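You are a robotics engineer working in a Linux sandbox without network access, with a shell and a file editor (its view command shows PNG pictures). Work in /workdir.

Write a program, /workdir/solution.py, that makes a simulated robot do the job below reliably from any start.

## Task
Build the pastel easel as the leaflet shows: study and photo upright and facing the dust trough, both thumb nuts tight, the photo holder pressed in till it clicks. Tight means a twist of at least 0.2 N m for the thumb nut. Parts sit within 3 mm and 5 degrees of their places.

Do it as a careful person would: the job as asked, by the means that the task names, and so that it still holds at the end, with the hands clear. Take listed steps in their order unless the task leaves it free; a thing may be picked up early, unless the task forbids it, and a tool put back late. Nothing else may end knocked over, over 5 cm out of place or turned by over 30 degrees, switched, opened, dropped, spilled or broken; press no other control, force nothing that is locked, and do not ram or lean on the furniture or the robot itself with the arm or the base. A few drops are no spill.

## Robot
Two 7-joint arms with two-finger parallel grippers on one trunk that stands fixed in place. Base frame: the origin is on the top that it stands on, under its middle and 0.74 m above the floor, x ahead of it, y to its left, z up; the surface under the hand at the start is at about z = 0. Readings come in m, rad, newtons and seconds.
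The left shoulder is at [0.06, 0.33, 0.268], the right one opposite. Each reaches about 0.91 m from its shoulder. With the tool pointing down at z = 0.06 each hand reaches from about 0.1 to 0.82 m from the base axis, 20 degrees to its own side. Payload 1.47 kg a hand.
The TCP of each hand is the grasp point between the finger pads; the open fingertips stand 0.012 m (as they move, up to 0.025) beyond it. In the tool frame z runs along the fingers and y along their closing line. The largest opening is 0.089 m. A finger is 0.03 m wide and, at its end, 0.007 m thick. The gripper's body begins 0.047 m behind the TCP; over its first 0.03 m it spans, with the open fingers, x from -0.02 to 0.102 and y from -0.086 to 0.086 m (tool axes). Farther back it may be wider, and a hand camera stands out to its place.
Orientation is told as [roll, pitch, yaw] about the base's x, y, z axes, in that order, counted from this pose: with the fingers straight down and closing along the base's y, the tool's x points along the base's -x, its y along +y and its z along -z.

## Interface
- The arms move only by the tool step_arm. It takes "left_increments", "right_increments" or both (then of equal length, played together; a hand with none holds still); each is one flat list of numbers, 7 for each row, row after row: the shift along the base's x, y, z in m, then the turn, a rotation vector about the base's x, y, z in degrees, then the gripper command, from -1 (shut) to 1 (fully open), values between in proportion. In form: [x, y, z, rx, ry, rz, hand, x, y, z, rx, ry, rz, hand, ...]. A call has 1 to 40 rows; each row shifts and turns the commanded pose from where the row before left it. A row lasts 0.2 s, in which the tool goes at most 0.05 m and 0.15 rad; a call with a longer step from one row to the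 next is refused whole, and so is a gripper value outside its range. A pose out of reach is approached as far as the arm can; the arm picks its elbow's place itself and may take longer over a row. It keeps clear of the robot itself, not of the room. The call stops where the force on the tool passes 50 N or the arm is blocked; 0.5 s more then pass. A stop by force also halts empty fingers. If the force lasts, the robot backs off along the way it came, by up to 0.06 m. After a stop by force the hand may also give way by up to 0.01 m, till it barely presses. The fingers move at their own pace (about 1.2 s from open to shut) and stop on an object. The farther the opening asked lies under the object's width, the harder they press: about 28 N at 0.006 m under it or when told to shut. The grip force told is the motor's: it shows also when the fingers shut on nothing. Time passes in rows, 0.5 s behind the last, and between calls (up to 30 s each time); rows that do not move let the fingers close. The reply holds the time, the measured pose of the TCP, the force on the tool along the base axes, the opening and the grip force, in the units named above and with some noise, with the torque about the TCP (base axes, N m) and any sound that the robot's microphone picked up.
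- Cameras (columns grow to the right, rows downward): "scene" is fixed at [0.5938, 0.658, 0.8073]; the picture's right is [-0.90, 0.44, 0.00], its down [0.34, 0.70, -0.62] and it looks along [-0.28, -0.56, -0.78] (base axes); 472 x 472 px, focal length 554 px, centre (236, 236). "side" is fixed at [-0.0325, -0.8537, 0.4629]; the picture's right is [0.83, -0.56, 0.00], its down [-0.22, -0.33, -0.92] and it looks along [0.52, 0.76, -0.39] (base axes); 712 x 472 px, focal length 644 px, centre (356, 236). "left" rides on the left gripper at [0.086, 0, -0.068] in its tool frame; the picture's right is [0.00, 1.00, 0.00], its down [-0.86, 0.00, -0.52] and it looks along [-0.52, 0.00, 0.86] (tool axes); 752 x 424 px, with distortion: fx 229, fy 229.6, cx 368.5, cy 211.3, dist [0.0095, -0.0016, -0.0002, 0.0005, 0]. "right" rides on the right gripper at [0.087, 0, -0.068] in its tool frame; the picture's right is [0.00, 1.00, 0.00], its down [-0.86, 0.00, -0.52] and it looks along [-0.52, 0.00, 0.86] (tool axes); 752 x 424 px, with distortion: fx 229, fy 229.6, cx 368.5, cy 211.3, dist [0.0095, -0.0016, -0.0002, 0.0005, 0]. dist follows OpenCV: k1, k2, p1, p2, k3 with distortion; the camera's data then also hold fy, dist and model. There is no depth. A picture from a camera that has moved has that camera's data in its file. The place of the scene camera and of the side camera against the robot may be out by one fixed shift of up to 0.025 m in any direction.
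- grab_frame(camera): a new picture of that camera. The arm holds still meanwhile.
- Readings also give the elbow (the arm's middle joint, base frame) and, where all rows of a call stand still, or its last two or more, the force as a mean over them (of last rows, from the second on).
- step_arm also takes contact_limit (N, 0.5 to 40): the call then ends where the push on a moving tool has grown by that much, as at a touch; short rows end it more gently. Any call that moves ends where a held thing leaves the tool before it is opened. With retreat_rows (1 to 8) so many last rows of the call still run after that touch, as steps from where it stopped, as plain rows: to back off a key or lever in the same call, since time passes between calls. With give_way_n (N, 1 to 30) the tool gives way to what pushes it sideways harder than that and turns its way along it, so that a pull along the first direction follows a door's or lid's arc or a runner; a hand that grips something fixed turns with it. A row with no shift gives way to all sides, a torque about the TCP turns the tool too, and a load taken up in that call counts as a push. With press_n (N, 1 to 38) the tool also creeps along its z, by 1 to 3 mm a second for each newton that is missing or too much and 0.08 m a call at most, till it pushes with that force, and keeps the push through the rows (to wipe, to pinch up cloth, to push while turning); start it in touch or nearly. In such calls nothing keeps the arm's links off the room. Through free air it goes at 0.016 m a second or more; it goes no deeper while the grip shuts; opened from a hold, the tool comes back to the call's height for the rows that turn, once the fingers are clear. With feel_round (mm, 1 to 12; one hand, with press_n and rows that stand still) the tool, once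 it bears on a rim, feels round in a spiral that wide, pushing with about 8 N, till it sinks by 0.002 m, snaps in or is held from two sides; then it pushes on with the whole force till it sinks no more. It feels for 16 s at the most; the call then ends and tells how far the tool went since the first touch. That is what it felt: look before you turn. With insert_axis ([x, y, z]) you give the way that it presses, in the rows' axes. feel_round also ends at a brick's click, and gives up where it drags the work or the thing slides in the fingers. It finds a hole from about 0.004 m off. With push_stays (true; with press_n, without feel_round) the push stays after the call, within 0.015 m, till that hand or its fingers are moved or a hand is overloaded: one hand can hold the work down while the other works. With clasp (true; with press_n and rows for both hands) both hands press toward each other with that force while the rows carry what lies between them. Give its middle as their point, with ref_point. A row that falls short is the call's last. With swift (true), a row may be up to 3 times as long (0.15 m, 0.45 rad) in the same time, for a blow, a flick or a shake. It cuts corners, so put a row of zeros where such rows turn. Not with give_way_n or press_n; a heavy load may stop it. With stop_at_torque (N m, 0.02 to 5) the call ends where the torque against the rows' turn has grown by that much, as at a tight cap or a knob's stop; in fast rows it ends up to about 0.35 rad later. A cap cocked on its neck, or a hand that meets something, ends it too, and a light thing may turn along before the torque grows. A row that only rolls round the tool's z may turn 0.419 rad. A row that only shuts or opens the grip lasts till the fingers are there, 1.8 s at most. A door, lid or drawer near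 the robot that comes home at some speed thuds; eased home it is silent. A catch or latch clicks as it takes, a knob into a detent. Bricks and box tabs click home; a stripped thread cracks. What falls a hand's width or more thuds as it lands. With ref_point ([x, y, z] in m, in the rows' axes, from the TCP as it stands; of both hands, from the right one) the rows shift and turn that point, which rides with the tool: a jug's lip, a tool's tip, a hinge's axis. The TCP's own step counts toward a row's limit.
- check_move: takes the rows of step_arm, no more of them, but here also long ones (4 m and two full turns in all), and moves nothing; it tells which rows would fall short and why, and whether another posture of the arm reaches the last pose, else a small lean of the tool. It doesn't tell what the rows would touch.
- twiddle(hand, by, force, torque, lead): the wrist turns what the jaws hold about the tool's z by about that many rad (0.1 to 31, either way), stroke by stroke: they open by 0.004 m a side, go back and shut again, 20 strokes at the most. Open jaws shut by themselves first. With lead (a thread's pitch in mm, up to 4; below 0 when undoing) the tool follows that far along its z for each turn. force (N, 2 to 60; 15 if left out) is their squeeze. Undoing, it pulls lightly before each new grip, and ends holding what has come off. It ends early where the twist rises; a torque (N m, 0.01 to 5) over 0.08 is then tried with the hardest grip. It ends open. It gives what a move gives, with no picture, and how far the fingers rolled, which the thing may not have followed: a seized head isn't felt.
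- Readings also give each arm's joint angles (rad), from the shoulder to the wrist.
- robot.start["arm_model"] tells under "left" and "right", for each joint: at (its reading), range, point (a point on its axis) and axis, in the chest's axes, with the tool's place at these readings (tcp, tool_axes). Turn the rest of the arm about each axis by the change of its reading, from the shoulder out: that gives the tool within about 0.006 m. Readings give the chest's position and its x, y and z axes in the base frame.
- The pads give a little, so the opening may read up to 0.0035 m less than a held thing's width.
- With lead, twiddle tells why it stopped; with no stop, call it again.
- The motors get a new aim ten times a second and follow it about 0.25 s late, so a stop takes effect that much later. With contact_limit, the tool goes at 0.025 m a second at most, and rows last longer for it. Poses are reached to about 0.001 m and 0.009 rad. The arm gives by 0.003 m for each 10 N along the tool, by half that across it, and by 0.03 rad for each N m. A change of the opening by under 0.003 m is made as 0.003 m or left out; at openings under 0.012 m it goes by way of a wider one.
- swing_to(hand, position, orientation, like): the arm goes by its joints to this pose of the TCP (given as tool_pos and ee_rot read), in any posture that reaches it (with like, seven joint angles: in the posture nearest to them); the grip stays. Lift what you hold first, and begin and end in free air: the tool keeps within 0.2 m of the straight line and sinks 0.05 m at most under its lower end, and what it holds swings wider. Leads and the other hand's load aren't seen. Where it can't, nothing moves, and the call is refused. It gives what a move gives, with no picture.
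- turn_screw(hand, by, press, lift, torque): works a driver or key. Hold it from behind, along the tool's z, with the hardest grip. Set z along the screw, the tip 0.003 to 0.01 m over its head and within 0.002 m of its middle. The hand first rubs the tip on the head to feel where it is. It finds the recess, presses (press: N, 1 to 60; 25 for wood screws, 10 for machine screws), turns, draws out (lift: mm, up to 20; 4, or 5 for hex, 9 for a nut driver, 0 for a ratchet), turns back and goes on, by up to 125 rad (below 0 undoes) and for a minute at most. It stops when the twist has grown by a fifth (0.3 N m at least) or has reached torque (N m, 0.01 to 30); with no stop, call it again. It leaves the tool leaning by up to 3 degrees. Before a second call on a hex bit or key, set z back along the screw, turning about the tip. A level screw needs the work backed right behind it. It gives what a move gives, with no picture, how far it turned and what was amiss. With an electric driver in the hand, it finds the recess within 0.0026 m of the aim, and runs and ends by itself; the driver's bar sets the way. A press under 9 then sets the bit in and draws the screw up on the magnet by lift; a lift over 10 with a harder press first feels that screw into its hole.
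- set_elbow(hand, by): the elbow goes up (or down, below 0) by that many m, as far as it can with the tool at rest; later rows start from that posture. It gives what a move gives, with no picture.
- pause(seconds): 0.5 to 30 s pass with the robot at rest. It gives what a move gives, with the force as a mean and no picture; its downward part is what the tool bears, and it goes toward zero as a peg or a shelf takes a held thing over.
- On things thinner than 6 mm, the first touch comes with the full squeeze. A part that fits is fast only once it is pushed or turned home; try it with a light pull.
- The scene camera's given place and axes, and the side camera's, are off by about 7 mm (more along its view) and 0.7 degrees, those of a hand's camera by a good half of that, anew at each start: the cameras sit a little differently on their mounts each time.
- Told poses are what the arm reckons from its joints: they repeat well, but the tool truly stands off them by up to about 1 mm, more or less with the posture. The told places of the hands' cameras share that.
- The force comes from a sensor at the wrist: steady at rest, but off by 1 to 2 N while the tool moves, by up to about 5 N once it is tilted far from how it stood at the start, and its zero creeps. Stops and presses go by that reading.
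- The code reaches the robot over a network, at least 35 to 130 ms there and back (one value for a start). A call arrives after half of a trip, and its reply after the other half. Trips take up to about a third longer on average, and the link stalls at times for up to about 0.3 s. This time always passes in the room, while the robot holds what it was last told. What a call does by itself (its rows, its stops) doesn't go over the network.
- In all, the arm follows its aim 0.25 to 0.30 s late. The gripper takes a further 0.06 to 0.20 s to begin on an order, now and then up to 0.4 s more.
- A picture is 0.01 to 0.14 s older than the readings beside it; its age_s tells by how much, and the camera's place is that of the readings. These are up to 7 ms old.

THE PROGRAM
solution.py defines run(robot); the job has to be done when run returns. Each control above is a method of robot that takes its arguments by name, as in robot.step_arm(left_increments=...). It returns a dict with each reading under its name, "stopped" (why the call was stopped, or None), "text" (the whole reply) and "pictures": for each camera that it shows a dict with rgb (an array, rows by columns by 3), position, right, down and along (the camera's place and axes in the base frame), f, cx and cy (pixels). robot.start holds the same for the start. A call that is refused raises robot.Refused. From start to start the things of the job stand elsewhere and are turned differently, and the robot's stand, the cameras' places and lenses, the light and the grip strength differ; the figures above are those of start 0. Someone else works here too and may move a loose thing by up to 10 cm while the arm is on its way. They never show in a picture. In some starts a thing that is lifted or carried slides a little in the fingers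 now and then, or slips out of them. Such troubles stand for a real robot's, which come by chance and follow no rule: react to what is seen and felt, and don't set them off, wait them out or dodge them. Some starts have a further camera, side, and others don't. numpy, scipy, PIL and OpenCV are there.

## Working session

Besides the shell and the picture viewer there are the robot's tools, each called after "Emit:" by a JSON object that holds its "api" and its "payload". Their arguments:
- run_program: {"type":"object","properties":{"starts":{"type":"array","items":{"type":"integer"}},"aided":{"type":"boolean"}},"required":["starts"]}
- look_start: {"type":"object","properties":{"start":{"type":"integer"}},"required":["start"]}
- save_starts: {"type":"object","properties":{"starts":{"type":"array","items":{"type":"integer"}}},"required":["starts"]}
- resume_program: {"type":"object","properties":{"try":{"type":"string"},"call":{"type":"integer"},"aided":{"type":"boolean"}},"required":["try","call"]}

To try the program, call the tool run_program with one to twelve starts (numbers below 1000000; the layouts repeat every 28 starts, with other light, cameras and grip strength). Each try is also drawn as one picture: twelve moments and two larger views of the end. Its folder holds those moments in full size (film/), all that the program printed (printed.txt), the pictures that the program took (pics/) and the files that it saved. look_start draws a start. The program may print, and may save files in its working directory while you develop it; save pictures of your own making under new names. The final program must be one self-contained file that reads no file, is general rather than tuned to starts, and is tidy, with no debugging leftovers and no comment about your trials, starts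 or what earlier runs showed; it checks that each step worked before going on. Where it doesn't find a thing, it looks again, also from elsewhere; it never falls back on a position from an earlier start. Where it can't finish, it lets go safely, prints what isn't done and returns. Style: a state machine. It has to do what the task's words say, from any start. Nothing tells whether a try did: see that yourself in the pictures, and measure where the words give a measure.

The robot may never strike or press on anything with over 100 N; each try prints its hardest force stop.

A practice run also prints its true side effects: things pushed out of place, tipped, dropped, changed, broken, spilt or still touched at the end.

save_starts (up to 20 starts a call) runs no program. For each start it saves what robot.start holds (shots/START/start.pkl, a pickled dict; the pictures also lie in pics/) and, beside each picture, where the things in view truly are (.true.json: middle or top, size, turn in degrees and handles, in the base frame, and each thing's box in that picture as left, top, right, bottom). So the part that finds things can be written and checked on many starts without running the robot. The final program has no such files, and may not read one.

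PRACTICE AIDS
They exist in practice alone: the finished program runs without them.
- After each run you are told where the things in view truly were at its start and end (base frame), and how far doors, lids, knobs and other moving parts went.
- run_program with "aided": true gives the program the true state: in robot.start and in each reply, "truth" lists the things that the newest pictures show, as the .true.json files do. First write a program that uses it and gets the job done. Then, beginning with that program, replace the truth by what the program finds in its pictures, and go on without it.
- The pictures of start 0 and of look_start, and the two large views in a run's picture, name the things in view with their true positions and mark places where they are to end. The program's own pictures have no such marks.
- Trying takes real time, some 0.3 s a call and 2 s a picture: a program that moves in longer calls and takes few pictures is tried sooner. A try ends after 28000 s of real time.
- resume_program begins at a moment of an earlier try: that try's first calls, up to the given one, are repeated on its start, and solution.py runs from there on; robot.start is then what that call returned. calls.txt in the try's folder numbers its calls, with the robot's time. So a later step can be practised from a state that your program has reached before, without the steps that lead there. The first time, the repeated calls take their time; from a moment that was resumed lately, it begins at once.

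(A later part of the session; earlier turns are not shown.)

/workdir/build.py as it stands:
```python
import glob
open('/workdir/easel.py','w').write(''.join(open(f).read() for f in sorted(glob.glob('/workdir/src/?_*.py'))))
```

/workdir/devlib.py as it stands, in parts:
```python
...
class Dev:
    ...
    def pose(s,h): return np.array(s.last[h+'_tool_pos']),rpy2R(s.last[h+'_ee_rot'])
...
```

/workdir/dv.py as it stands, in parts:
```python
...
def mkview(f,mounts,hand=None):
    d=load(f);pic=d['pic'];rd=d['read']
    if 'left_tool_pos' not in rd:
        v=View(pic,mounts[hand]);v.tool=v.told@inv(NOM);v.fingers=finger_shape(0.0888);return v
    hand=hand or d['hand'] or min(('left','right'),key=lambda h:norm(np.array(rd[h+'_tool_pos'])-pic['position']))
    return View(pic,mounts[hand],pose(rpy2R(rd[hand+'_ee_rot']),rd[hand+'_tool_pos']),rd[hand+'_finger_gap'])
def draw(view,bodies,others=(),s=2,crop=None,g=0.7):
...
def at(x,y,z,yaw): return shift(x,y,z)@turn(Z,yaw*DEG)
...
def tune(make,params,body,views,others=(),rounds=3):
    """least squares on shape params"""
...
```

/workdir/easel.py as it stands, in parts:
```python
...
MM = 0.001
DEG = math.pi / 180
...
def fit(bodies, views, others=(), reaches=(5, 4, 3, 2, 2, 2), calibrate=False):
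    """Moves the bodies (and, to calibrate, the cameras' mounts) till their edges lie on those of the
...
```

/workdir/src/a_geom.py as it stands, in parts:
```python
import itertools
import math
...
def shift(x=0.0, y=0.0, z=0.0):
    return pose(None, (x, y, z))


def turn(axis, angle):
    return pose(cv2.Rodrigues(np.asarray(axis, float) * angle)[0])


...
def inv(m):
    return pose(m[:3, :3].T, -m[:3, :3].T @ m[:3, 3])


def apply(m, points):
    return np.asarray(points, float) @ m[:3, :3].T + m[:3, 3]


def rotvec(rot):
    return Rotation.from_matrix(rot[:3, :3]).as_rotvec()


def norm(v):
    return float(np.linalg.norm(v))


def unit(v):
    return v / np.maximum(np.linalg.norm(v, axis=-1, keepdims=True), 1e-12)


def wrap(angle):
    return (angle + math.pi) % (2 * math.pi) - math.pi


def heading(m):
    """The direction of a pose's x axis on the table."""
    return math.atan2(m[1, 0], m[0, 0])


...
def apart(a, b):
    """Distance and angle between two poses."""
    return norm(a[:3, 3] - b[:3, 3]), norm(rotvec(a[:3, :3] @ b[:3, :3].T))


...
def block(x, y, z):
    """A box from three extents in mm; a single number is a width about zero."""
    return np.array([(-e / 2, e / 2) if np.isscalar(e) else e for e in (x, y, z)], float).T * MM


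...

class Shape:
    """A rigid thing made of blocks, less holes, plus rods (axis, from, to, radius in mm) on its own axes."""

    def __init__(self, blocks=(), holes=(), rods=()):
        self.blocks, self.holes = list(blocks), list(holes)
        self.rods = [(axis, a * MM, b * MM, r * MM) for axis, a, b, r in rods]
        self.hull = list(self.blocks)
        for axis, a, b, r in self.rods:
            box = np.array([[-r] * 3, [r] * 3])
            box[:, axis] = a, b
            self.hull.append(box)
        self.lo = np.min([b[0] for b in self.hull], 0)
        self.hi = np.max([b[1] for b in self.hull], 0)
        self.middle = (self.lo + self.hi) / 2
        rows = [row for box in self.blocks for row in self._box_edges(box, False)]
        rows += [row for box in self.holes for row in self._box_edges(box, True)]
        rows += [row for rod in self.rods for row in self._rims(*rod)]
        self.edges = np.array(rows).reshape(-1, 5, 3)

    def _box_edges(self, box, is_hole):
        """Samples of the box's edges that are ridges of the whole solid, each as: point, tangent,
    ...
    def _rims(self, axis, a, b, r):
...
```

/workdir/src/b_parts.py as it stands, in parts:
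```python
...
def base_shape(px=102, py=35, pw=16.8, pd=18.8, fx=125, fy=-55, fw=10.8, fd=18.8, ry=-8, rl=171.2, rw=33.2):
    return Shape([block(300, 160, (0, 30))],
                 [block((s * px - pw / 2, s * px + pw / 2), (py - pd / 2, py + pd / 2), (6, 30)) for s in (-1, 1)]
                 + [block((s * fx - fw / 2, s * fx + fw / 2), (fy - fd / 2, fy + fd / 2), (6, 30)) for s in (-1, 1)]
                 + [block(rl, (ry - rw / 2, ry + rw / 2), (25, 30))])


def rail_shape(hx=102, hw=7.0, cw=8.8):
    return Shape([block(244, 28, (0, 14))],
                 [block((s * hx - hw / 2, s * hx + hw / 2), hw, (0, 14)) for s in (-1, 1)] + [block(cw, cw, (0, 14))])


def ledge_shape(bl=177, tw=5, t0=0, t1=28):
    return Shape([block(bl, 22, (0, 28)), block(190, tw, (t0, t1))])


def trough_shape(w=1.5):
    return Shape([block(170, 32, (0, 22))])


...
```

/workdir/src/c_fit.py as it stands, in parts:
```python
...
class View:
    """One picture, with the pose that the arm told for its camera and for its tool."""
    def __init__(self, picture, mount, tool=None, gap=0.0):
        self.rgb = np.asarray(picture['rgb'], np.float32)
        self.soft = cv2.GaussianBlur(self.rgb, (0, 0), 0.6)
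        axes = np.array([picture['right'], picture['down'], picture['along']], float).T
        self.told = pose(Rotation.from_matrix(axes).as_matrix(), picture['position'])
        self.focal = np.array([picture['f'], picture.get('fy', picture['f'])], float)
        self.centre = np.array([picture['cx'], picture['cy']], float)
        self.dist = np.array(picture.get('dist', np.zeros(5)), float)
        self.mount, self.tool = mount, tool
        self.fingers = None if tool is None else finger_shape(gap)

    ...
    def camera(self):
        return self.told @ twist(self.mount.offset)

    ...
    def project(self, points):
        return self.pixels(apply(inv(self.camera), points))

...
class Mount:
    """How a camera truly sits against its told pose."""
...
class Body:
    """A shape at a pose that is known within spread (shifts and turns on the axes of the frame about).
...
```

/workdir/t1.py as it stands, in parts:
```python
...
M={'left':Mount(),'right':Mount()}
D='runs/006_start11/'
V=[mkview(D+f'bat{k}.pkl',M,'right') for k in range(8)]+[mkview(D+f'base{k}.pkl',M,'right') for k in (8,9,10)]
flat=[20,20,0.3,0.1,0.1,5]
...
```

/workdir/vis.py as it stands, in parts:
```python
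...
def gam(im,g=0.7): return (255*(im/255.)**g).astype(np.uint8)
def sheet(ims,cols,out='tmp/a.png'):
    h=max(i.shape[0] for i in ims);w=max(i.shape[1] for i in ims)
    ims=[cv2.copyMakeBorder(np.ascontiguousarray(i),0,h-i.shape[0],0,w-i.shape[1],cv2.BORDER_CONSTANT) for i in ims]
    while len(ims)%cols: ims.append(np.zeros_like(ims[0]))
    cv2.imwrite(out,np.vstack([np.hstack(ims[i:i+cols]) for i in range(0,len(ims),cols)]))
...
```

View /workdir/tmp/a.png

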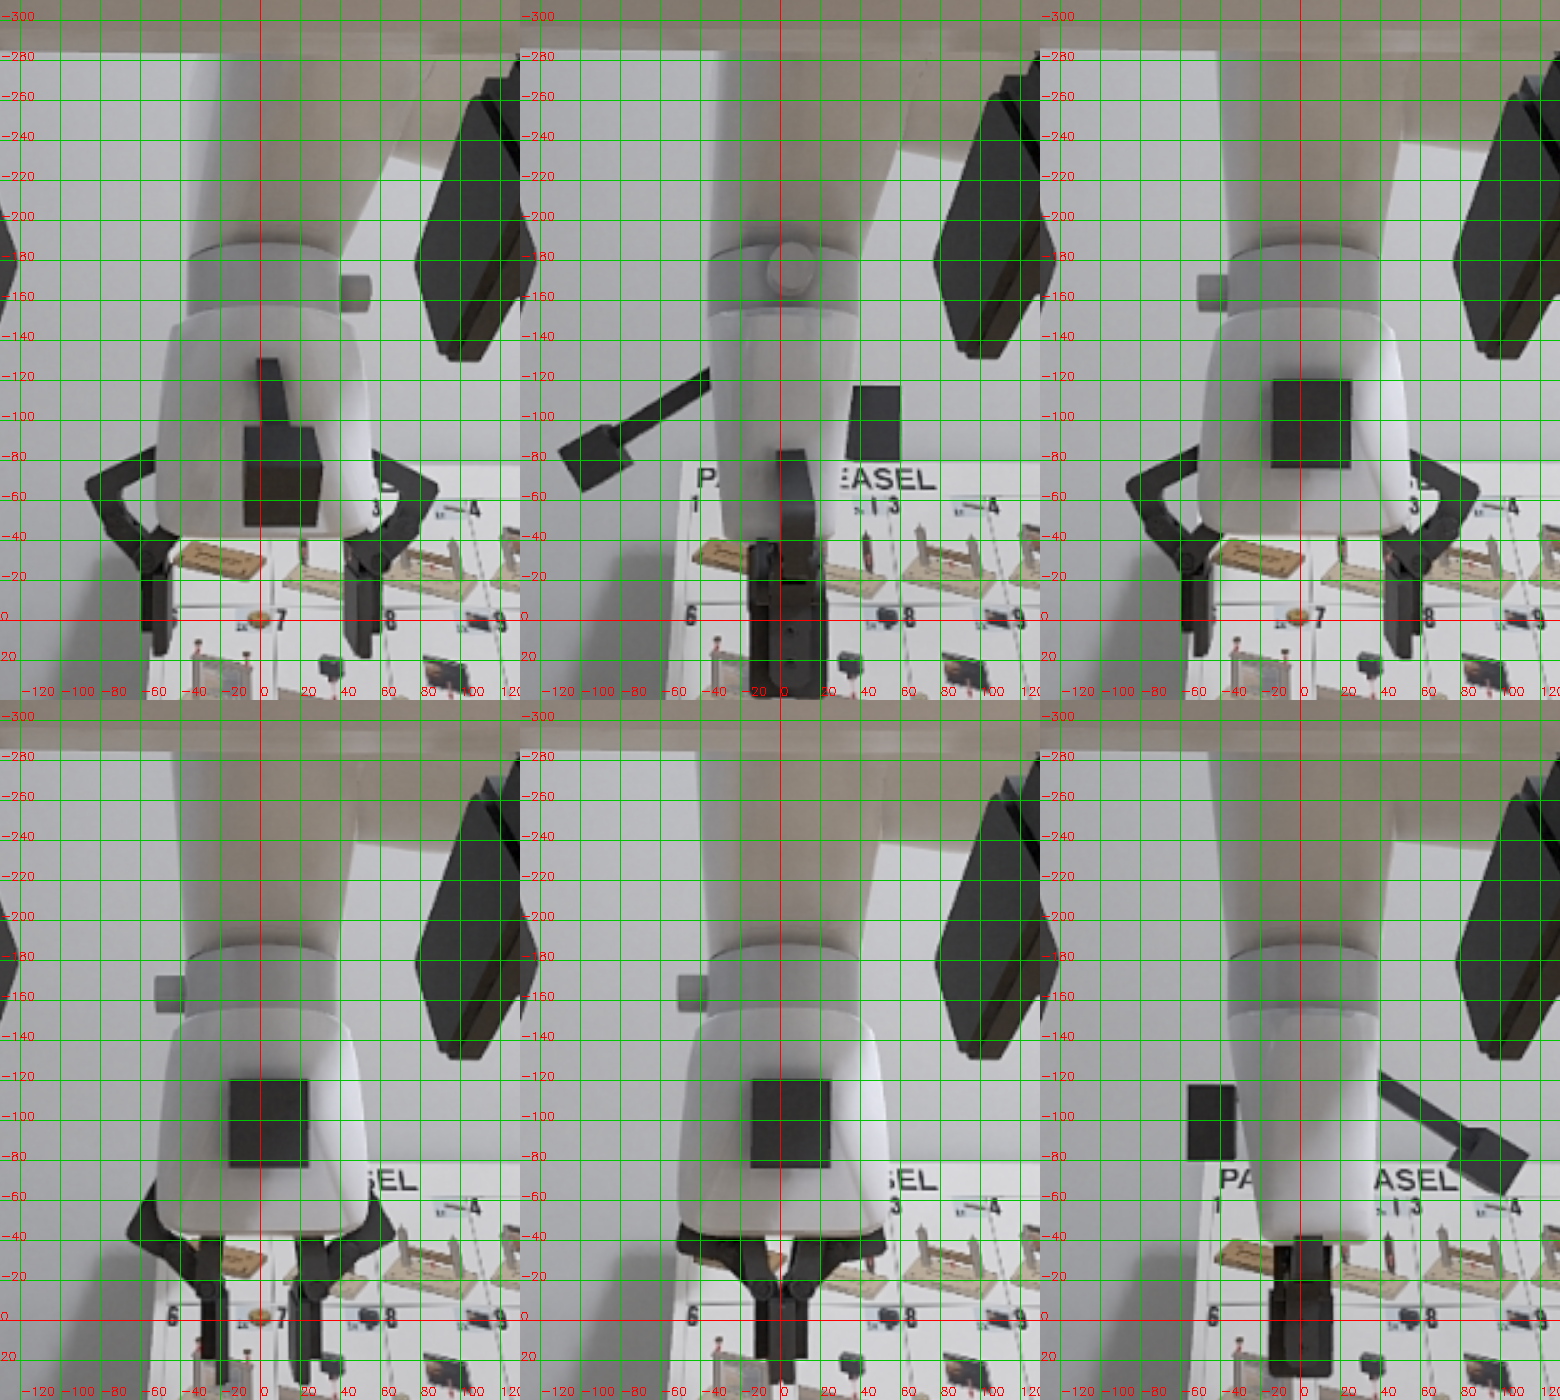

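```bash
cd /workdir
cat > t3.py <<'E'
from dv import *
M={'left':Mount(),'right':Mount()}
M['left'].offset=np.array([-0.56,1.1,-4.72,0.28,0.11,0.04])*([MM]*3+[DEG]*3)
D='runs/006_start11/'
V=[mkview(D+f'bat{k}.pkl',M,'right') for k in range(8)]+[mkview(D+f'base{k}.pkl',M,'right') for k in (8,9,10)]
flat=[20,20,0.3,0.1,0.1,5]
base=Body(base_shape(102,35,17,19,125,-55,11,19,-8,172,34),at(0.232,-0.045,0,-3),flat)
rail=Body(rail_shape(),at(0.385,-0.283,0.012,-28),flat)
ledge=Body(ledge_shape(),at(0.412,-0.233,0.012,-28),flat)
tr=Body(trough_shape(),at(0.357,-0.336,0.012,-28),flat)
B=[base,rail,ledge,tr]
fit(B,V,reaches=(14,14,12,10,8,6,5,4,3,2,2,2),calibrate=True)
def grid(v,T,u,w,x0,x1,y0,y1,res,step,g=0.6):
    a=np.arange(x0,x1,res)*MM;b=np.arange(y1,y0,-res)*MM
    P=apply(T,a[None,:,None]*u+b[:,None,None]*w)
    im=gam(cv2.remap(v.rgb,v.project(P).astype(np.float32),None,cv2.INTER_CUBIC).clip(0,255)[:,:,::-1],g).copy()
    for t in range(int(np.ceil(x0/step))*step,x1,step):
        c=int((t-x0)/res);cv2.line(im,(c,im.shape[0]-12),(c,im.shape[0]),(0,0,255),1);cv2.putText(im,str(t),(c+2,im.shape[0]-3),0,0.4,(0,0,255))
        for s in range(int(np.ceil(y0/step))*step,y1,step): cv2.circle(im,(c,int((y1-s)/res)),1,(0,255,0),-1)
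    for t in range(int(np.ceil(y0/step))*step,y1,step):
        r=int((y1-t)/res);cv2.putText(im,str(t),(0,r),0,0.4,(0,0,255))
    return im
if __name__=='__main__':
    print(tune(rail_shape,dict(hx=102,hw=7.5,cw=9.5),rail,V[:8]))
    print(tune(ledge_shape,dict(bl=177,tw=5),ledge,V[:8]))
    L=[mkview(D+f'{n}.pkl',M,'left') for n in('st11','st12','st13','st14','st15','st16','ho17','ho18','ho19')]
    P1=at(0.392,0.293,0.178,-72);P2=at(0.410,0.235,0.178,108)
    H=at(0.234,0.219,0.016,-27)
    S=at(0.41,0.22,0.024,-72)
    ims=[grid(L[1],P1,X,Y,-25,25,-25,25,0.1,5),grid(L[2],P2,X,Y,-25,25,-25,25,0.1,5),grid(L[7],H,X,Y,-25,25,-25,25,0.1,5),
     grid(V[3],ledge.pose@shift(0.09,0,0.028),X,Y,-25,25,-25,25,0.1,5),
     grid(L[4],at(0.345,0.225,0.082,-72),X,Y,-25,25,-25,25,0.1,5),grid(L[4],at(0.373,0.124,0.040,-72),X,Y,-25,25,-25,25,0.1,5),
     grid(L[0],S,X,Y,-125,125,-125,125,0.5,20),grid(V[0],at(0.372,-0.308,0.012,-118),X,Y,-125,125,-125,125,0.5,20)]
    sheet(ims,4)
E
python3 t3.py
```

```text
{'hx': 102.54, 'hw': 7.43, 'cw': 10.23}
{'bl': 177.15, 'tw': 4.93}
```

View /workdir/tmp/a.png

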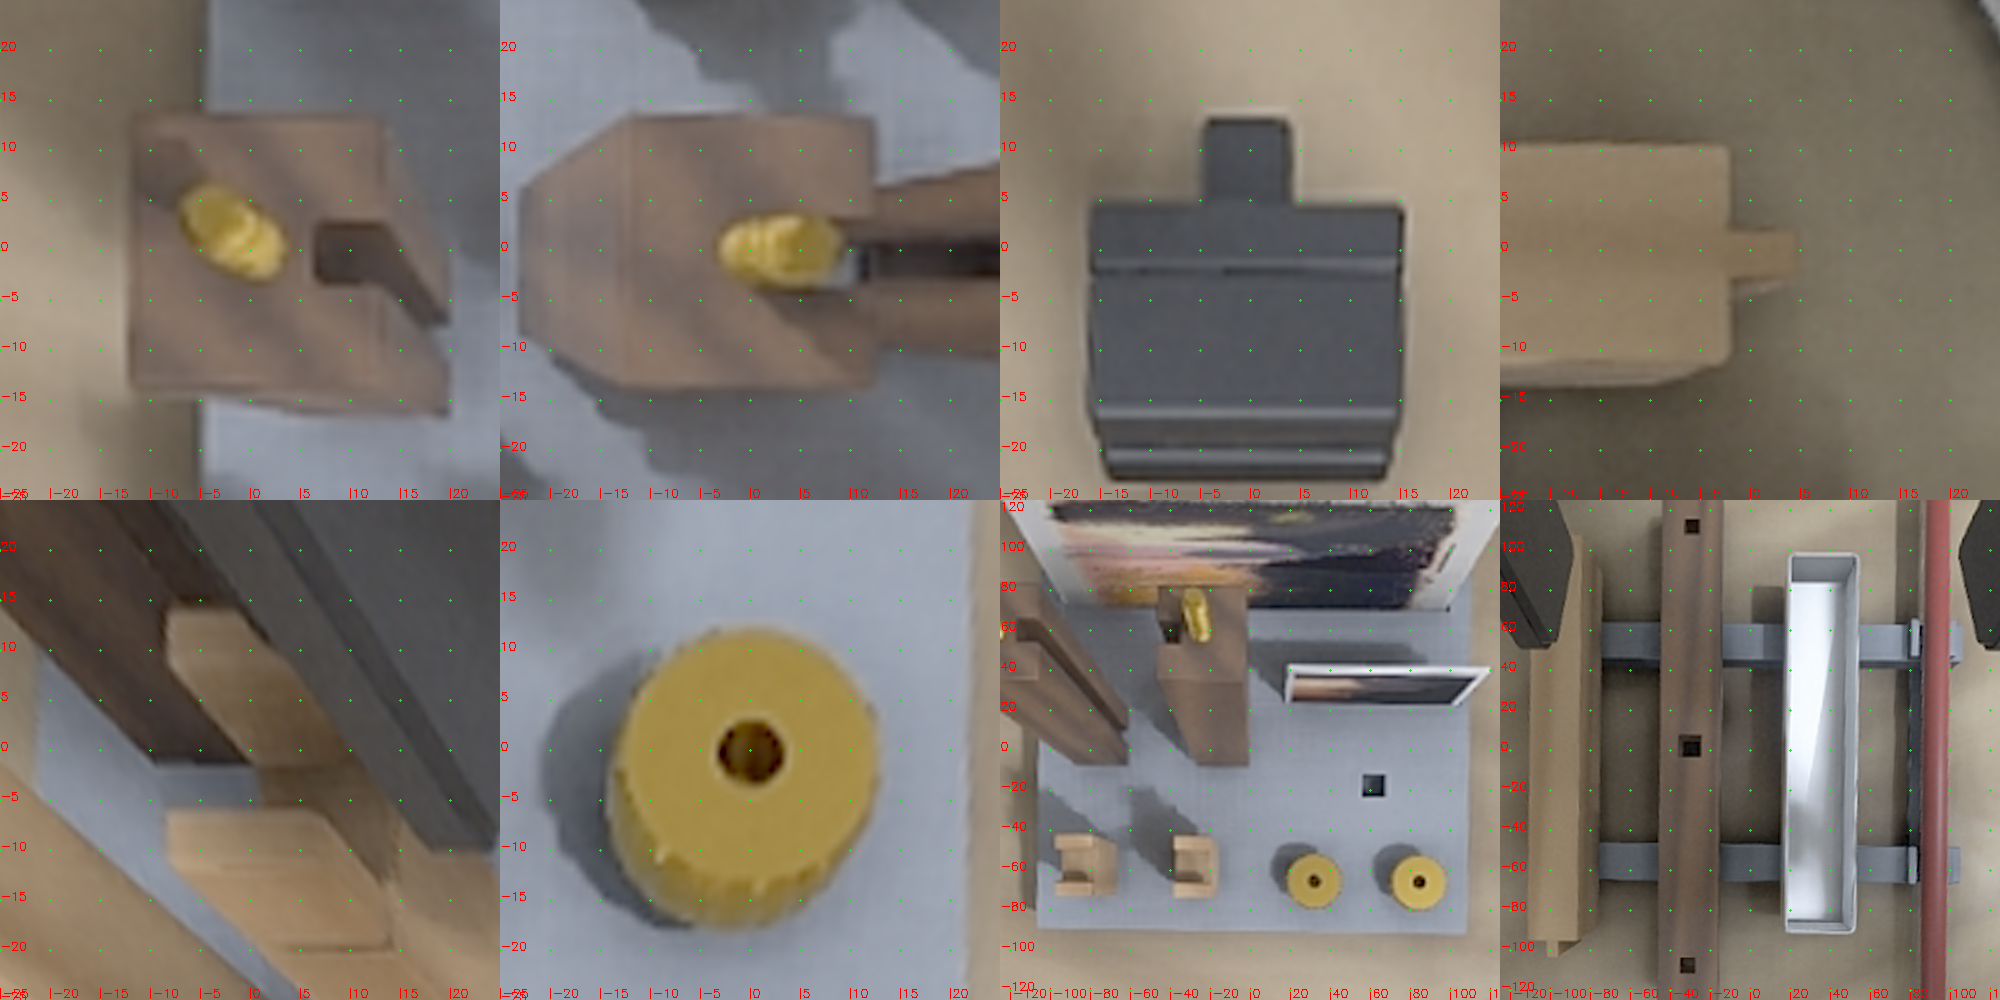

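```bash
cd /workdir; cat > t4.py <<'E'
from t3 import *
L=[mkview(D+f'{n}.pkl',M,'left') for n in('st11','st12','st13','st14','st15','st16','ho17','ho18','ho19')]
def stand_shape(h=26,sx=60,sy=-20,sw=10): return Shape([block(214,180,(0,h))],[block((sx-sw/2,sx+sw/2),(sy-sw/2,sy+sw/2),(10,h))])
def post_shape(top=168,gw=6,gd=7,r=3,st=196): return Shape([block(26,28,(20,top)),block(16,18,(0,20))],[block((13-gd,13),gw,(20,top))],[(2,top,st,r)])
def fork_shape(nw=13,nd=12,w=16,d=26): return Shape([block(w,d,(16,72)),block(10,18,(0,16))],[block(w,nw,(72-nd,72))])
def nut_shape(r=13,b=4): return Shape(rods=[(2,b,14,r),(2,0,b,7)])
def holder_shape(pw=9,pl=11,sw=3,sd=15): return Shape([block(32,16,(pl,33)),block(pw,pw,(0,pl))],[block(32,sw,(33-sd,33))])
def study_shape(t=5,w=190,h=120): return Shape([block(w,t,(0,h))])
S=at(0.41,0.22,0,-72)
up_=[3,3,.2,1,1,2]
stand=Body(stand_shape(),S,flat)
posts=[Body(post_shape(),S@at(-.075,.005,.006,0),up_),Body(post_shape(),S@at(-.015,.005,.006,180),up_)]
forks=[Body(fork_shape(),S@at(x,-.06,.01,0),up_) for x in(-.075,-.025)]
nuts=[Body(nut_shape(),S@at(x,-.065,.026,0),[3,3,.2,.1,.1,.1]) for x in(.03,.08)]
study=Body(study_shape(),S@at(0,.075,.006,0),[3,3,.2,3,.1,1])
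photo=Body(study_shape(2,87,60),S@at(.058,.025,.014,0),[3,3,.2,3,.1,1])
holder=Body(holder_shape(),at(0.234,0.219,0.008,-27)@turn(X,90*DEG)@shift(z=-0.0165),[3,.2,3,.1,4,.1])
B=[stand,*posts,*forks,*nuts,study,photo,holder]
fit(B,L,reaches=(6,5,4,3,2,2,2))
for b in B: print(fmt(inv(stand.pose)@b.pose),round(b.support,2))
print(fmt(stand.pose))
print(tune(stand_shape,dict(h=26,sx=60,sy=-20,sw=10),stand,L,B))
for p in posts: print(tune(post_shape,dict(top=168,gw=6,gd=7,r=3,st=196),p,L,B))
for p in forks: print(tune(fork_shape,dict(nw=13,nd=12,w=16,d=26),p,L,B))
for p in nuts: print(tune(nut_shape,dict(r=13,b=4),p,L,B))
print(tune(holder_shape,dict(pw=9,pl=11,sw=3,sd=15),holder,L,B))
print(tune(study_shape,dict(t=5,w=190,h=120),study,L,B))
print(tune(study_shape,dict(t=2,w=87,h=60),photo,L,B))
sheet([draw(L[k],B,s=2.5)[100:800,450:1400] for k in (1,2,4,5)],2)
E
python3 t4.py
```

```text
[0. 0. 0.] [0. 0. 0.] 0.82
[-74.8   5.5   6.1] [-0.02 -0.53 -0.34] 0.77
[-14.7   5.5   6.1] [-2.0000e-02  3.6000e-01  1.7996e+02] 0.8
[-75.6 -59.2   9.9] [0.75 0.32 1.25] 0.67
[-24.9 -59.3   9.8] [ 0.5  -0.25  0.6 ] 0.7
[ 30.  -65.   26.1] [-0.14 -0.    0.71] 0.75
[ 80.2 -65.   26.1] [-0.13  0.04  0.71] 0.74
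[-0.3 73.9  5.8] [-2.02 -0.07 -0.1 ] 0.91
[58.2 26.1 13.9] [-0.54 -0.03  0.06] 0.85
[ -64.7 -157.1    8.1] [8.992e+01 7.000e-02 4.536e+01] 0.82
[4.103e+02 2.189e+02 1.000e-01] [  0.11   0.   -72.71]
{'h': 25.55, 'sx': 60.04, 'sy': -17.28, 'sw': 11.31}
{'top': 168.95, 'gw': 6.18, 'gd': 6.96, 'r': 2.51, 'st': 195.17}
{'top': 169.39, 'gw': 7.32, 'gd': 7.48, 'r': 2.92, 'st': 194.41}
{'nw': 14.33, 'nd': 10.92, 'w': 15.68, 'd': 25.18}
{'nw': 14.35, 'nd': 11.13, 'w': 15.73, 'd': 25.46}
{'r': 12.72, 'b': 4.0}
{'r': 12.66, 'b': 4.0}
{'pw': 8.99, 'pl': 11.41, 'sw': 2.42, 'sd': 15.6}
{'t': 4.82, 'w': 190.24, 'h': 120.11}
{'t': 3.01, 'w': 86.14, 'h': 60.14}
```

View /workdir/tmp/a.png

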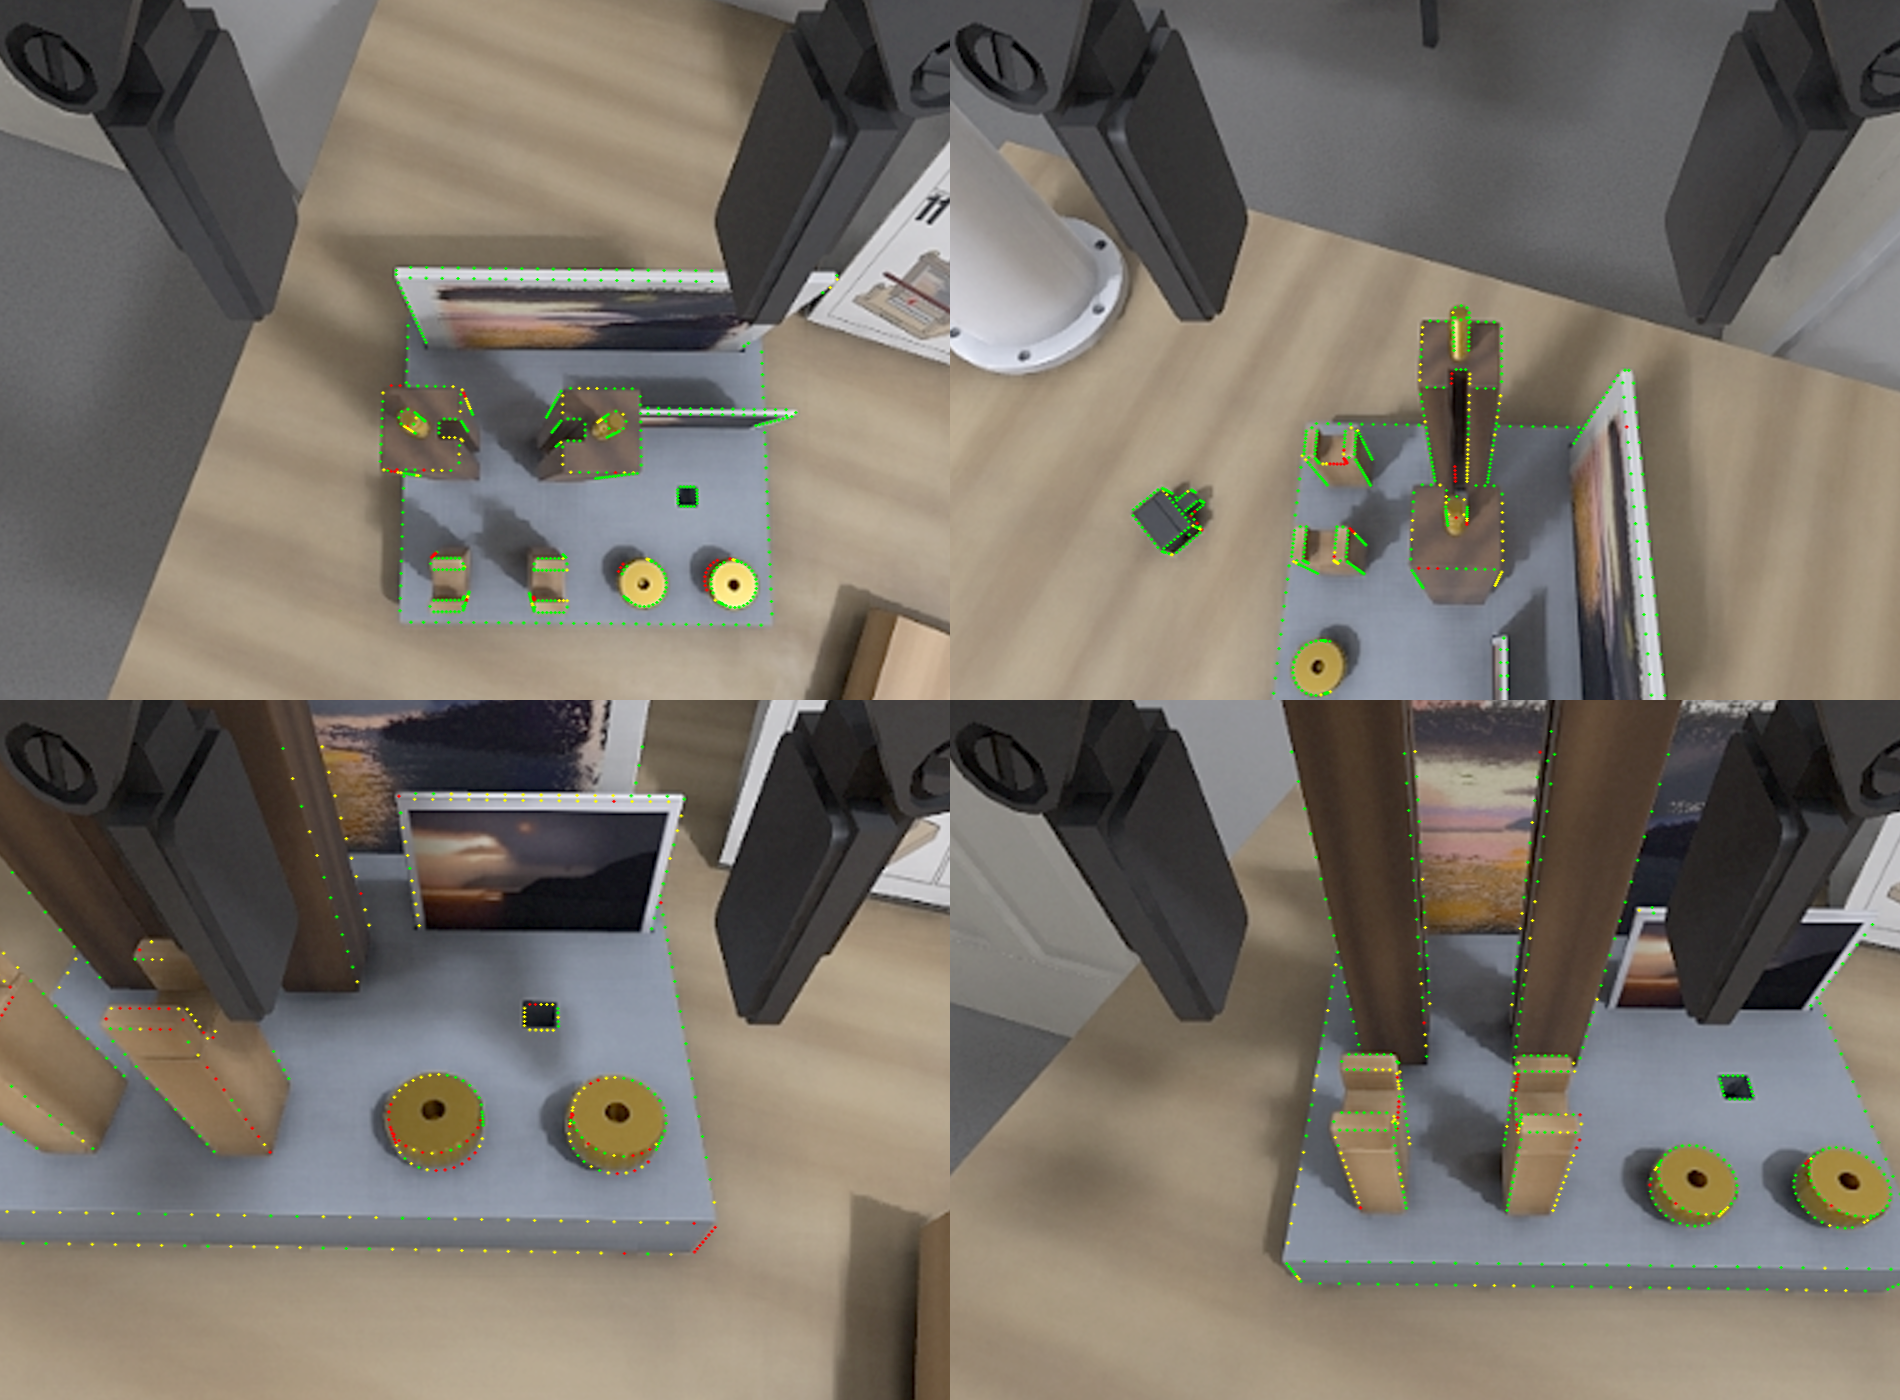

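```bash
cd /workdir
cd src; cat > b_parts.py <<'E'


# ---------------------------------------------------------------- the kit (mm; z up from each thing's foot)

def span(middle, width):
    return middle - width / 2, middle + width / 2


BASE_TOP, REST_TOP, STAND_TOP = 30, 12, 26
POST_X, FRAME_Y, FORK_X, FORK_Y, TROUGH_Y = 102, 35, 125, -55, -8
POST_FOOT, POST_TOP, STUD_TOP, RAIL_TOP = 10, 179, 206, 193

BASE = Shape([block(300, 160, (0, BASE_TOP))],
             [block(span(s * POST_X, 17), span(FRAME_Y, 19), (6, BASE_TOP)) for s in (-1, 1)]
             + [block(span(s * FORK_X, 11), span(FORK_Y, 19), (6, BASE_TOP)) for s in (-1, 1)]
             + [block(172, span(TROUGH_Y, 34), (25, BASE_TOP))])
POST = Shape([block(26, 28, (20, 169)), block(16, 18, (0, 20))], [block((6, 13), 6.2, (20, 169))], [(2, 169, 196, 2.9)])
LEDGE = Shape([block(177, 22, (0, 28)), block(190, 5, (0, 28))])
STUDY = Shape([block(190, 5, (0, 120))])
RAIL = Shape([block(244, 28, (0, 14))],
             [block(span(s * POST_X, 7.4), 7.4, (0, 14)) for s in (-1, 1)] + [block(10, 10, (0, 14))])
NUT = Shape(rods=[(2, 4, 14, 12.8), (2, 0, 4, 7)])
HOLDER = Shape([block(32, 16, (11, 33)), block(9, 9, (0, 11))], [block(32, 2.8, (18, 33))])
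PHOTO = Shape([block(87, 2.2, (0, 60))])
TROUGH = Shape([block(170, 32, (0, 22))])
FORK = Shape([block(16, 26, (16, 72)), block(10, 18, (0, 16))], [block(16, 14, (61, 72))])
STICK = Shape(rods=[(0, -140, 140, 6)])
STAND = Shape([block(214, 180, (0, STAND_TOP))], [block(span(60, 11), span(-17.5, 11), (10, STAND_TOP))])
REST = Shape([block(210, span(s * 55, 18), (0, REST_TOP)) for s in (-1, 1)])

ARM_ERROR = 0.4 * MM
EDGE_ERROR = 0.8
DOWN = pose(np.diag([-1.0, 1.0, -1.0]))
FULL_GAP = 0.0888


def fingertip(gap):
    """How far the fingertips stand beyond the TCP at an opening."""
    return -0.0301 + math.sqrt(0.055 ** 2 - (min(gap, FULL_GAP) / 2 - 0.0088) ** 2)


def both_sides(x, y, z):
    return [block(x, y, z), block(x, (-y[1], -y[0]), z)]


@functools.lru_cache(maxsize=None)
def finger_shape(gap_mm):
    """What the hand hides from its own camera (tool frame)."""
    g, tip = gap_mm / 2, fingertip(gap_mm * MM) / MM
    return Shape(both_sides(34, (g - 0.5, g + 10), (tip - 62, tip + 1.5))
                 + both_sides(30, (g + 2, g + 20), (tip - 62, tip - 22))
                 + both_sides(44, (g - 1, g + 44), (-100, tip - 48)) + [block(50, 120, (-100, -44))], seen=False)


@functools.lru_cache(maxsize=None)
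def hand_shape(gap_mm):
    """The room that the hand takes (tool frame): fingers, knuckles, body, wrist, and what is mounted on it."""
    g, tip = gap_mm / 2, fingertip(gap_mm * MM) / MM
    knuckle_y, knuckle_z = np.interp(gap_mm, (0, 31, 89), (53, 67, 87)), np.interp(gap_mm, (0, 31, 89), (-38, -42, -66))
    return Shape(both_sides(31, (g, g + 7), (tip - 12, tip)) + both_sides(31, (g, g + 14), (tip - 30, tip - 12))
                 + both_sides(31, (g, g + 22), (-50, tip - 30))
                 + both_sides(18, (g, (g + 22 + knuckle_y) / 2), (-80, tip - 40))
                 + both_sides(18, (g, knuckle_y), (knuckle_z - 20, knuckle_z + 10))
                 + [block((-24, 30), 106, (-85, -45)), block(72, 104, (-150, -85)), block(76, 110, (-182, -150)),
                    block(84, 84, (-290, -182)), block((-58, -30), 36, (-119, -80)),
                    block((72, 107), 30, (-96, -58)), block((35, 85), 12, (-126, -84))], seen=False)
E
python3 - <<'E'
s=open('a_geom.py').read()
s=s.replace("import itertools","import functools\nimport itertools")
s=s.replace("holes=(), rods=()):","holes=(), rods=(), seen=True):")
s=s.replace("""        rows = [row for box in self.blocks for row in self._box_edges(box, False)]
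        rows += [row for box in self.holes for row in self._box_edges(box, True)]
        rows += [row for rod in self.rods for row in self._rims(*rod)]
        self.edges = np.array(rows).reshape(-1, 5, 3)
""","""        self.wire = np.concatenate([wire(box, 4 * MM) for box in self.hull])
        self.coarse = np.concatenate([wire(box, 20 * MM) for box in self.hull])
        rows = []
        if seen:
            rows += [row for box in self.blocks for row in self._box_edges(box, False)]
            rows += [row for box in self.holes for row in self._box_edges(box, True)]
            rows += [row for rod in self.rods for row in self._rims(*rod)]
        self.edges = np.array(rows).reshape(-1, 5, 3)
""")
s=s.replace('''class Shape:''','''def wire(box, step):
    """Points along the twelve edges of a box."""
    lines = []
    for k in range(3):
        axes = [box[:, 0], box[:, 1], box[:, 2]]
        axes[k] = np.linspace(*box[:, k], 2 + int((box[1, k] - box[0, k]) / step))
        lines.append(np.stack(np.meshgrid(*axes), -1).reshape(-1, 3))
    return np.unique(np.concatenate(lines), axis=0)


class Shape:''')
open('a_geom.py','w').write(s)
s=open('c_fit.py').read()
s=s.replace("finger_shape(gap)","finger_shape(round(gap / MM))")
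open('c_fit.py','w').write(s)
E
cat > e_arm.py <<'E'


# ---------------------------------------------------------------- the arms

STEP, TURN_STEP = 1.0 * MM, 0.009


class Setback(Exception):
    """A step did not go as it should."""


def hand_pose(position, yaw, lean=(0, 0, 0)):
    """A tool pose: fingers down, turned by yaw, then leant by a rotation vector."""
    return shift(*position) @ turn(lean, 1) @ turn(Z, yaw) @ DOWN


class Chain:
    """An arm's joints, to foresee its posture along a way."""

    def __init__(self, model, chest):
        self.zero, self.limits = np.array(model['at']), np.array(model['range'])
        self.points = apply(chest, model['point'])
        self.axes = unit(np.array(model['axis']) @ chest[:3, :3].T)
        self.tool = chest @ pose(Rotation.from_matrix(np.array(model['tool_axes']).T).as_matrix(), model['tcp'])
        self.shoulder = self.points[0]

    def forward(self, joints):
        """The tool's pose, and a point and the axis of each joint."""
        rot, pos = np.eye(3), np.zeros(3)
        points, axes = np.empty((7, 3)), np.empty((7, 3))
        for k, (point, axis, angle) in enumerate(zip(self.points, self.axes, joints - self.zero)):
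            points[k], axes[k] = rot @ point + pos, rot @ axis
            rot = rot @ cv2.Rodrigues(axis * angle)[0]
            pos = points[k] - rot @ point
        return pose(rot, pos) @ self.tool, points, axes

    def follow(self, joints, way):
        """The joint angles at each pose of a way, moving them as little as may be; None if out of reach."""
        out = []
        for goal in way:
            for _ in range(12):
                tool, points, axes = self.forward(joints)
                miss = np.concatenate([goal[:3, 3] - tool[:3, 3], cv2.Rodrigues(goal[:3, :3] @ tool[:3, :3].T)[0][:, 0]])
                if norm(miss[:3]) < 2 * MM and norm(miss[3:]) < 0.01:
                    break
                jacobian = np.vstack([np.cross(axes, tool[:3, 3] - points).T, axes.T])
                change = jacobian.T @ np.linalg.solve(jacobian @ jacobian.T + 1e-4 * np.eye(6), miss)
                joints = joints + change * min(1.0, 0.4 / np.abs(change).max())
            else:
                return None
            if self.leeway(joints) < 0:
                return None
            out.append(joints)
        return out

    def leeway(self, joints):
        """The least angle left to any joint's end."""
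        return float(np.minimum(joints - self.limits[:, 0], self.limits[:, 1] - joints).min())

    def polar(self, tool):
        """A pose as bearing and distance from the shoulder, height, yaw and lean."""
        x, y, _ = tool[:3, 3] - self.shoulder
        lean = unit(np.cross(-Z, tool[:3, 2])) * math.acos(np.clip(-tool[2, 2], -1, 1))
        yaw = heading(turn(lean, -1) @ tool @ DOWN)
        return np.array([math.atan2(y, x), math.hypot(x, y), tool[2, 3], yaw, lean[0], lean[1]])

    def arcs(self, start, goal):
        """Ways round the shoulder from start to goal, the wrist turning the short way and the long way."""
        a, b = self.polar(start), self.polar(goal)
        short = wrap(b[3] - b[0] - a[3] + a[0])
        for wrist in (short, short - math.copysign(2 * math.pi, short)):
            b[3] = a[3] + b[0] - a[0] + wrist
            d = np.abs(b - a)
            count = 1 + int(max(math.hypot(d[0] * max(a[1], b[1]), d[1]) / 0.03, (d[3] + norm(d[4:])) / 0.14))
            yield [hand_pose((self.shoulder[0] + r * math.cos(bearing), self.shoulder[1] + r * math.sin(bearing), z),
                             yaw, (lx, ly, 0)) for bearing, r, z, yaw, lx, ly in np.linspace(a, b, count + 1)]


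class Arm:
    """One arm with its hand and camera."""

    def __init__(self, rig, side):
        self.rig, self.side = rig, side
        self.sign = 1 if side == 'left' else -1
        start = rig.reading
        chest = pose(np.array(start['chest axes']).T, start['chest position'])
        self.chain = Chain(rig.robot.start['arm_model'][side], chest)
        self.mount = Mount()
        self.grip = 1.0
        self.load = None

    def read(self, name):
        return np.array(self.rig.reading[f'{self.side}_{name}'], float)

    @property
    def pose(self):
        return pose(Rotation.from_euler('xyz', self.read('ee_rot')).as_matrix(), self.read('tool_pos')) @ DOWN

    @property
    def gap(self):
        return float(self.read('finger_gap'))

    @property
    def joints(self):
        return self.read('joint angles')

    @property
    def force(self):
        return self.read('ft_force')

    def rows(self, way, pace=0.045, still=0):
        """The rows of step_arm that lead along a way of poses, at pace m a row at most."""
        rows, here = [], self.pose
        for goal in way:
            distance, angle = apart(goal, here)
            count = max(1, math.ceil(max(distance / pace, angle / 0.145) - 1e-6))
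            step = np.concatenate([goal[:3, 3] - here[:3, 3], rotvec(goal @ inv(here)) / DEG]) / count
            rows += [[*map(float, step), self.grip]] * count
            here = goal
        return rows + [[0.0] * 6 + [self.grip]] * still

    def play(self, rows, **options):
        """Plays rows; returns why they were stopped, or None."""
        for k in range(0, len(rows), 40):
            flat = [x for row in rows[k:k + 40] for x in row]
            stopped = self.rig.call('step_arm', **{f'{self.side}_increments': flat}, **options)['stopped']
            if stopped:
                return stopped
        return None

    def move(self, *way, pace=0.045, still=1, **options):
        return self.play(self.rows(way, pace, still), **options)

    def can_follow(self, way):
        """Asks the robot whether it can go along a way."""
        picks = np.unique(np.linspace(0, len(way) - 1, min(len(way), 40)).round().astype(int))
        rows, here = [], self.pose
        for goal in (way[k] for k in picks):
            rows += [*map(float, goal[:3, 3] - here[:3, 3]), *map(float, rotvec(goal @ inv(here)) / DEG), self.grip]
            here = goal
        return 'fall short' not in self.rig.robot.check_move(**{f'{self.side}_increments': rows})['text']

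    def set_gap(self, gap):
        self.grip = float(np.clip(2 * gap / FULL_GAP - 1, -1, 1))
        self.play(self.rows([], still=1))

    def look(self):
        picture = self.rig.robot.grab_frame(camera=self.side)['pictures'][self.side]
        return View(picture, self.mount, self.pose, self.gap)


class Rig:
    """The robot, with its latest reading."""

    def __init__(self, robot):
        self.robot, self.reading = robot, robot.start
        self.left, self.right = Arm(self, 'left'), Arm(self, 'right')
        self.arms = self.left, self.right

    def call(self, name, **arguments):
        self.reading = getattr(self.robot, name)(**arguments)
        return self.reading

    def other(self, arm):
        return self.right if arm is self.left else self.left
E
cd ..; python3 build.py; sed -i 's/finger_shape(0.0888)/finger_shape(89)/' dv.py
cat > solution.py <<'E'
import sys,os,time,pickle
sys.path.insert(0,'/workdir')
from easel import *
def run(robot):
    t0=time.time()
    rig=Rig(robot); log=[]; pics=[]
    def go(arm,goal):
        for way in arm.chain.arcs(arm.pose,goal):
            q=arm.chain.follow(arm.joints,way)
            if q is not None: break
        else:
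            print('no way'); return
        ok=arm.can_follow(way[1:])
        if not ok: print(robot.check_move(**{arm.side+'_increments':sum(arm.rows(way[1:])[:40],[])})['text'])
        q0=arm.joints
        st=arm.move(*way[1:],still=2)
        log.append((arm.side,q0,way,arm.joints))
        print(arm.side,ok,st,np.round(q[-1]-arm.joints,2),np.round(arm.joints,2),np.round(apart(arm.pose,goal),3))
    def look(arm,tag):
        pic=robot.grab_frame(camera=arm.side)['pictures'][arm.side]
        pics.append(dict(tag=tag,side=arm.side,pic=pic,tool=arm.pose,gap=arm.gap,joints=arm.joints,other=rig.other(arm).joints))
    base=[t for t in robot.start['truth'] if t['name']=='easel base'][0]['centre']
    for a in rig.arms:
        if a.pose[2,3]<0.33: a.move(shift(z=0.33-a.pose[2,3])@a.pose,still=0)
    def park(a): go(a,hand_pose((0.27,0.62*a.sign,0.36),a.sign*150*DEG))
    park(rig.right)
    for a in rig.arms:
        s=a.sign
        for y,yaw in ((0.47,250),(0.36,90),(0.17,90),(0.0,90)):
            go(a,hand_pose((0.33,s*y,0.33),s*yaw*DEG)); look(a,'survey')
        az=a.chain.polar(shift(*base))[0]
        for rel in (60,180,300):
            go(a,hand_pose((base[0],base[1],0.235),az+s*rel*DEG)); look(a,'cal')
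        if a is rig.left: park(a)
    pickle.dump(dict(pics=pics,log=log,start={k:v for k,v in robot.start.items()}),open('data.pkl','wb'))
    print(time.time()-t0)
E
```

```text
(no output)
```

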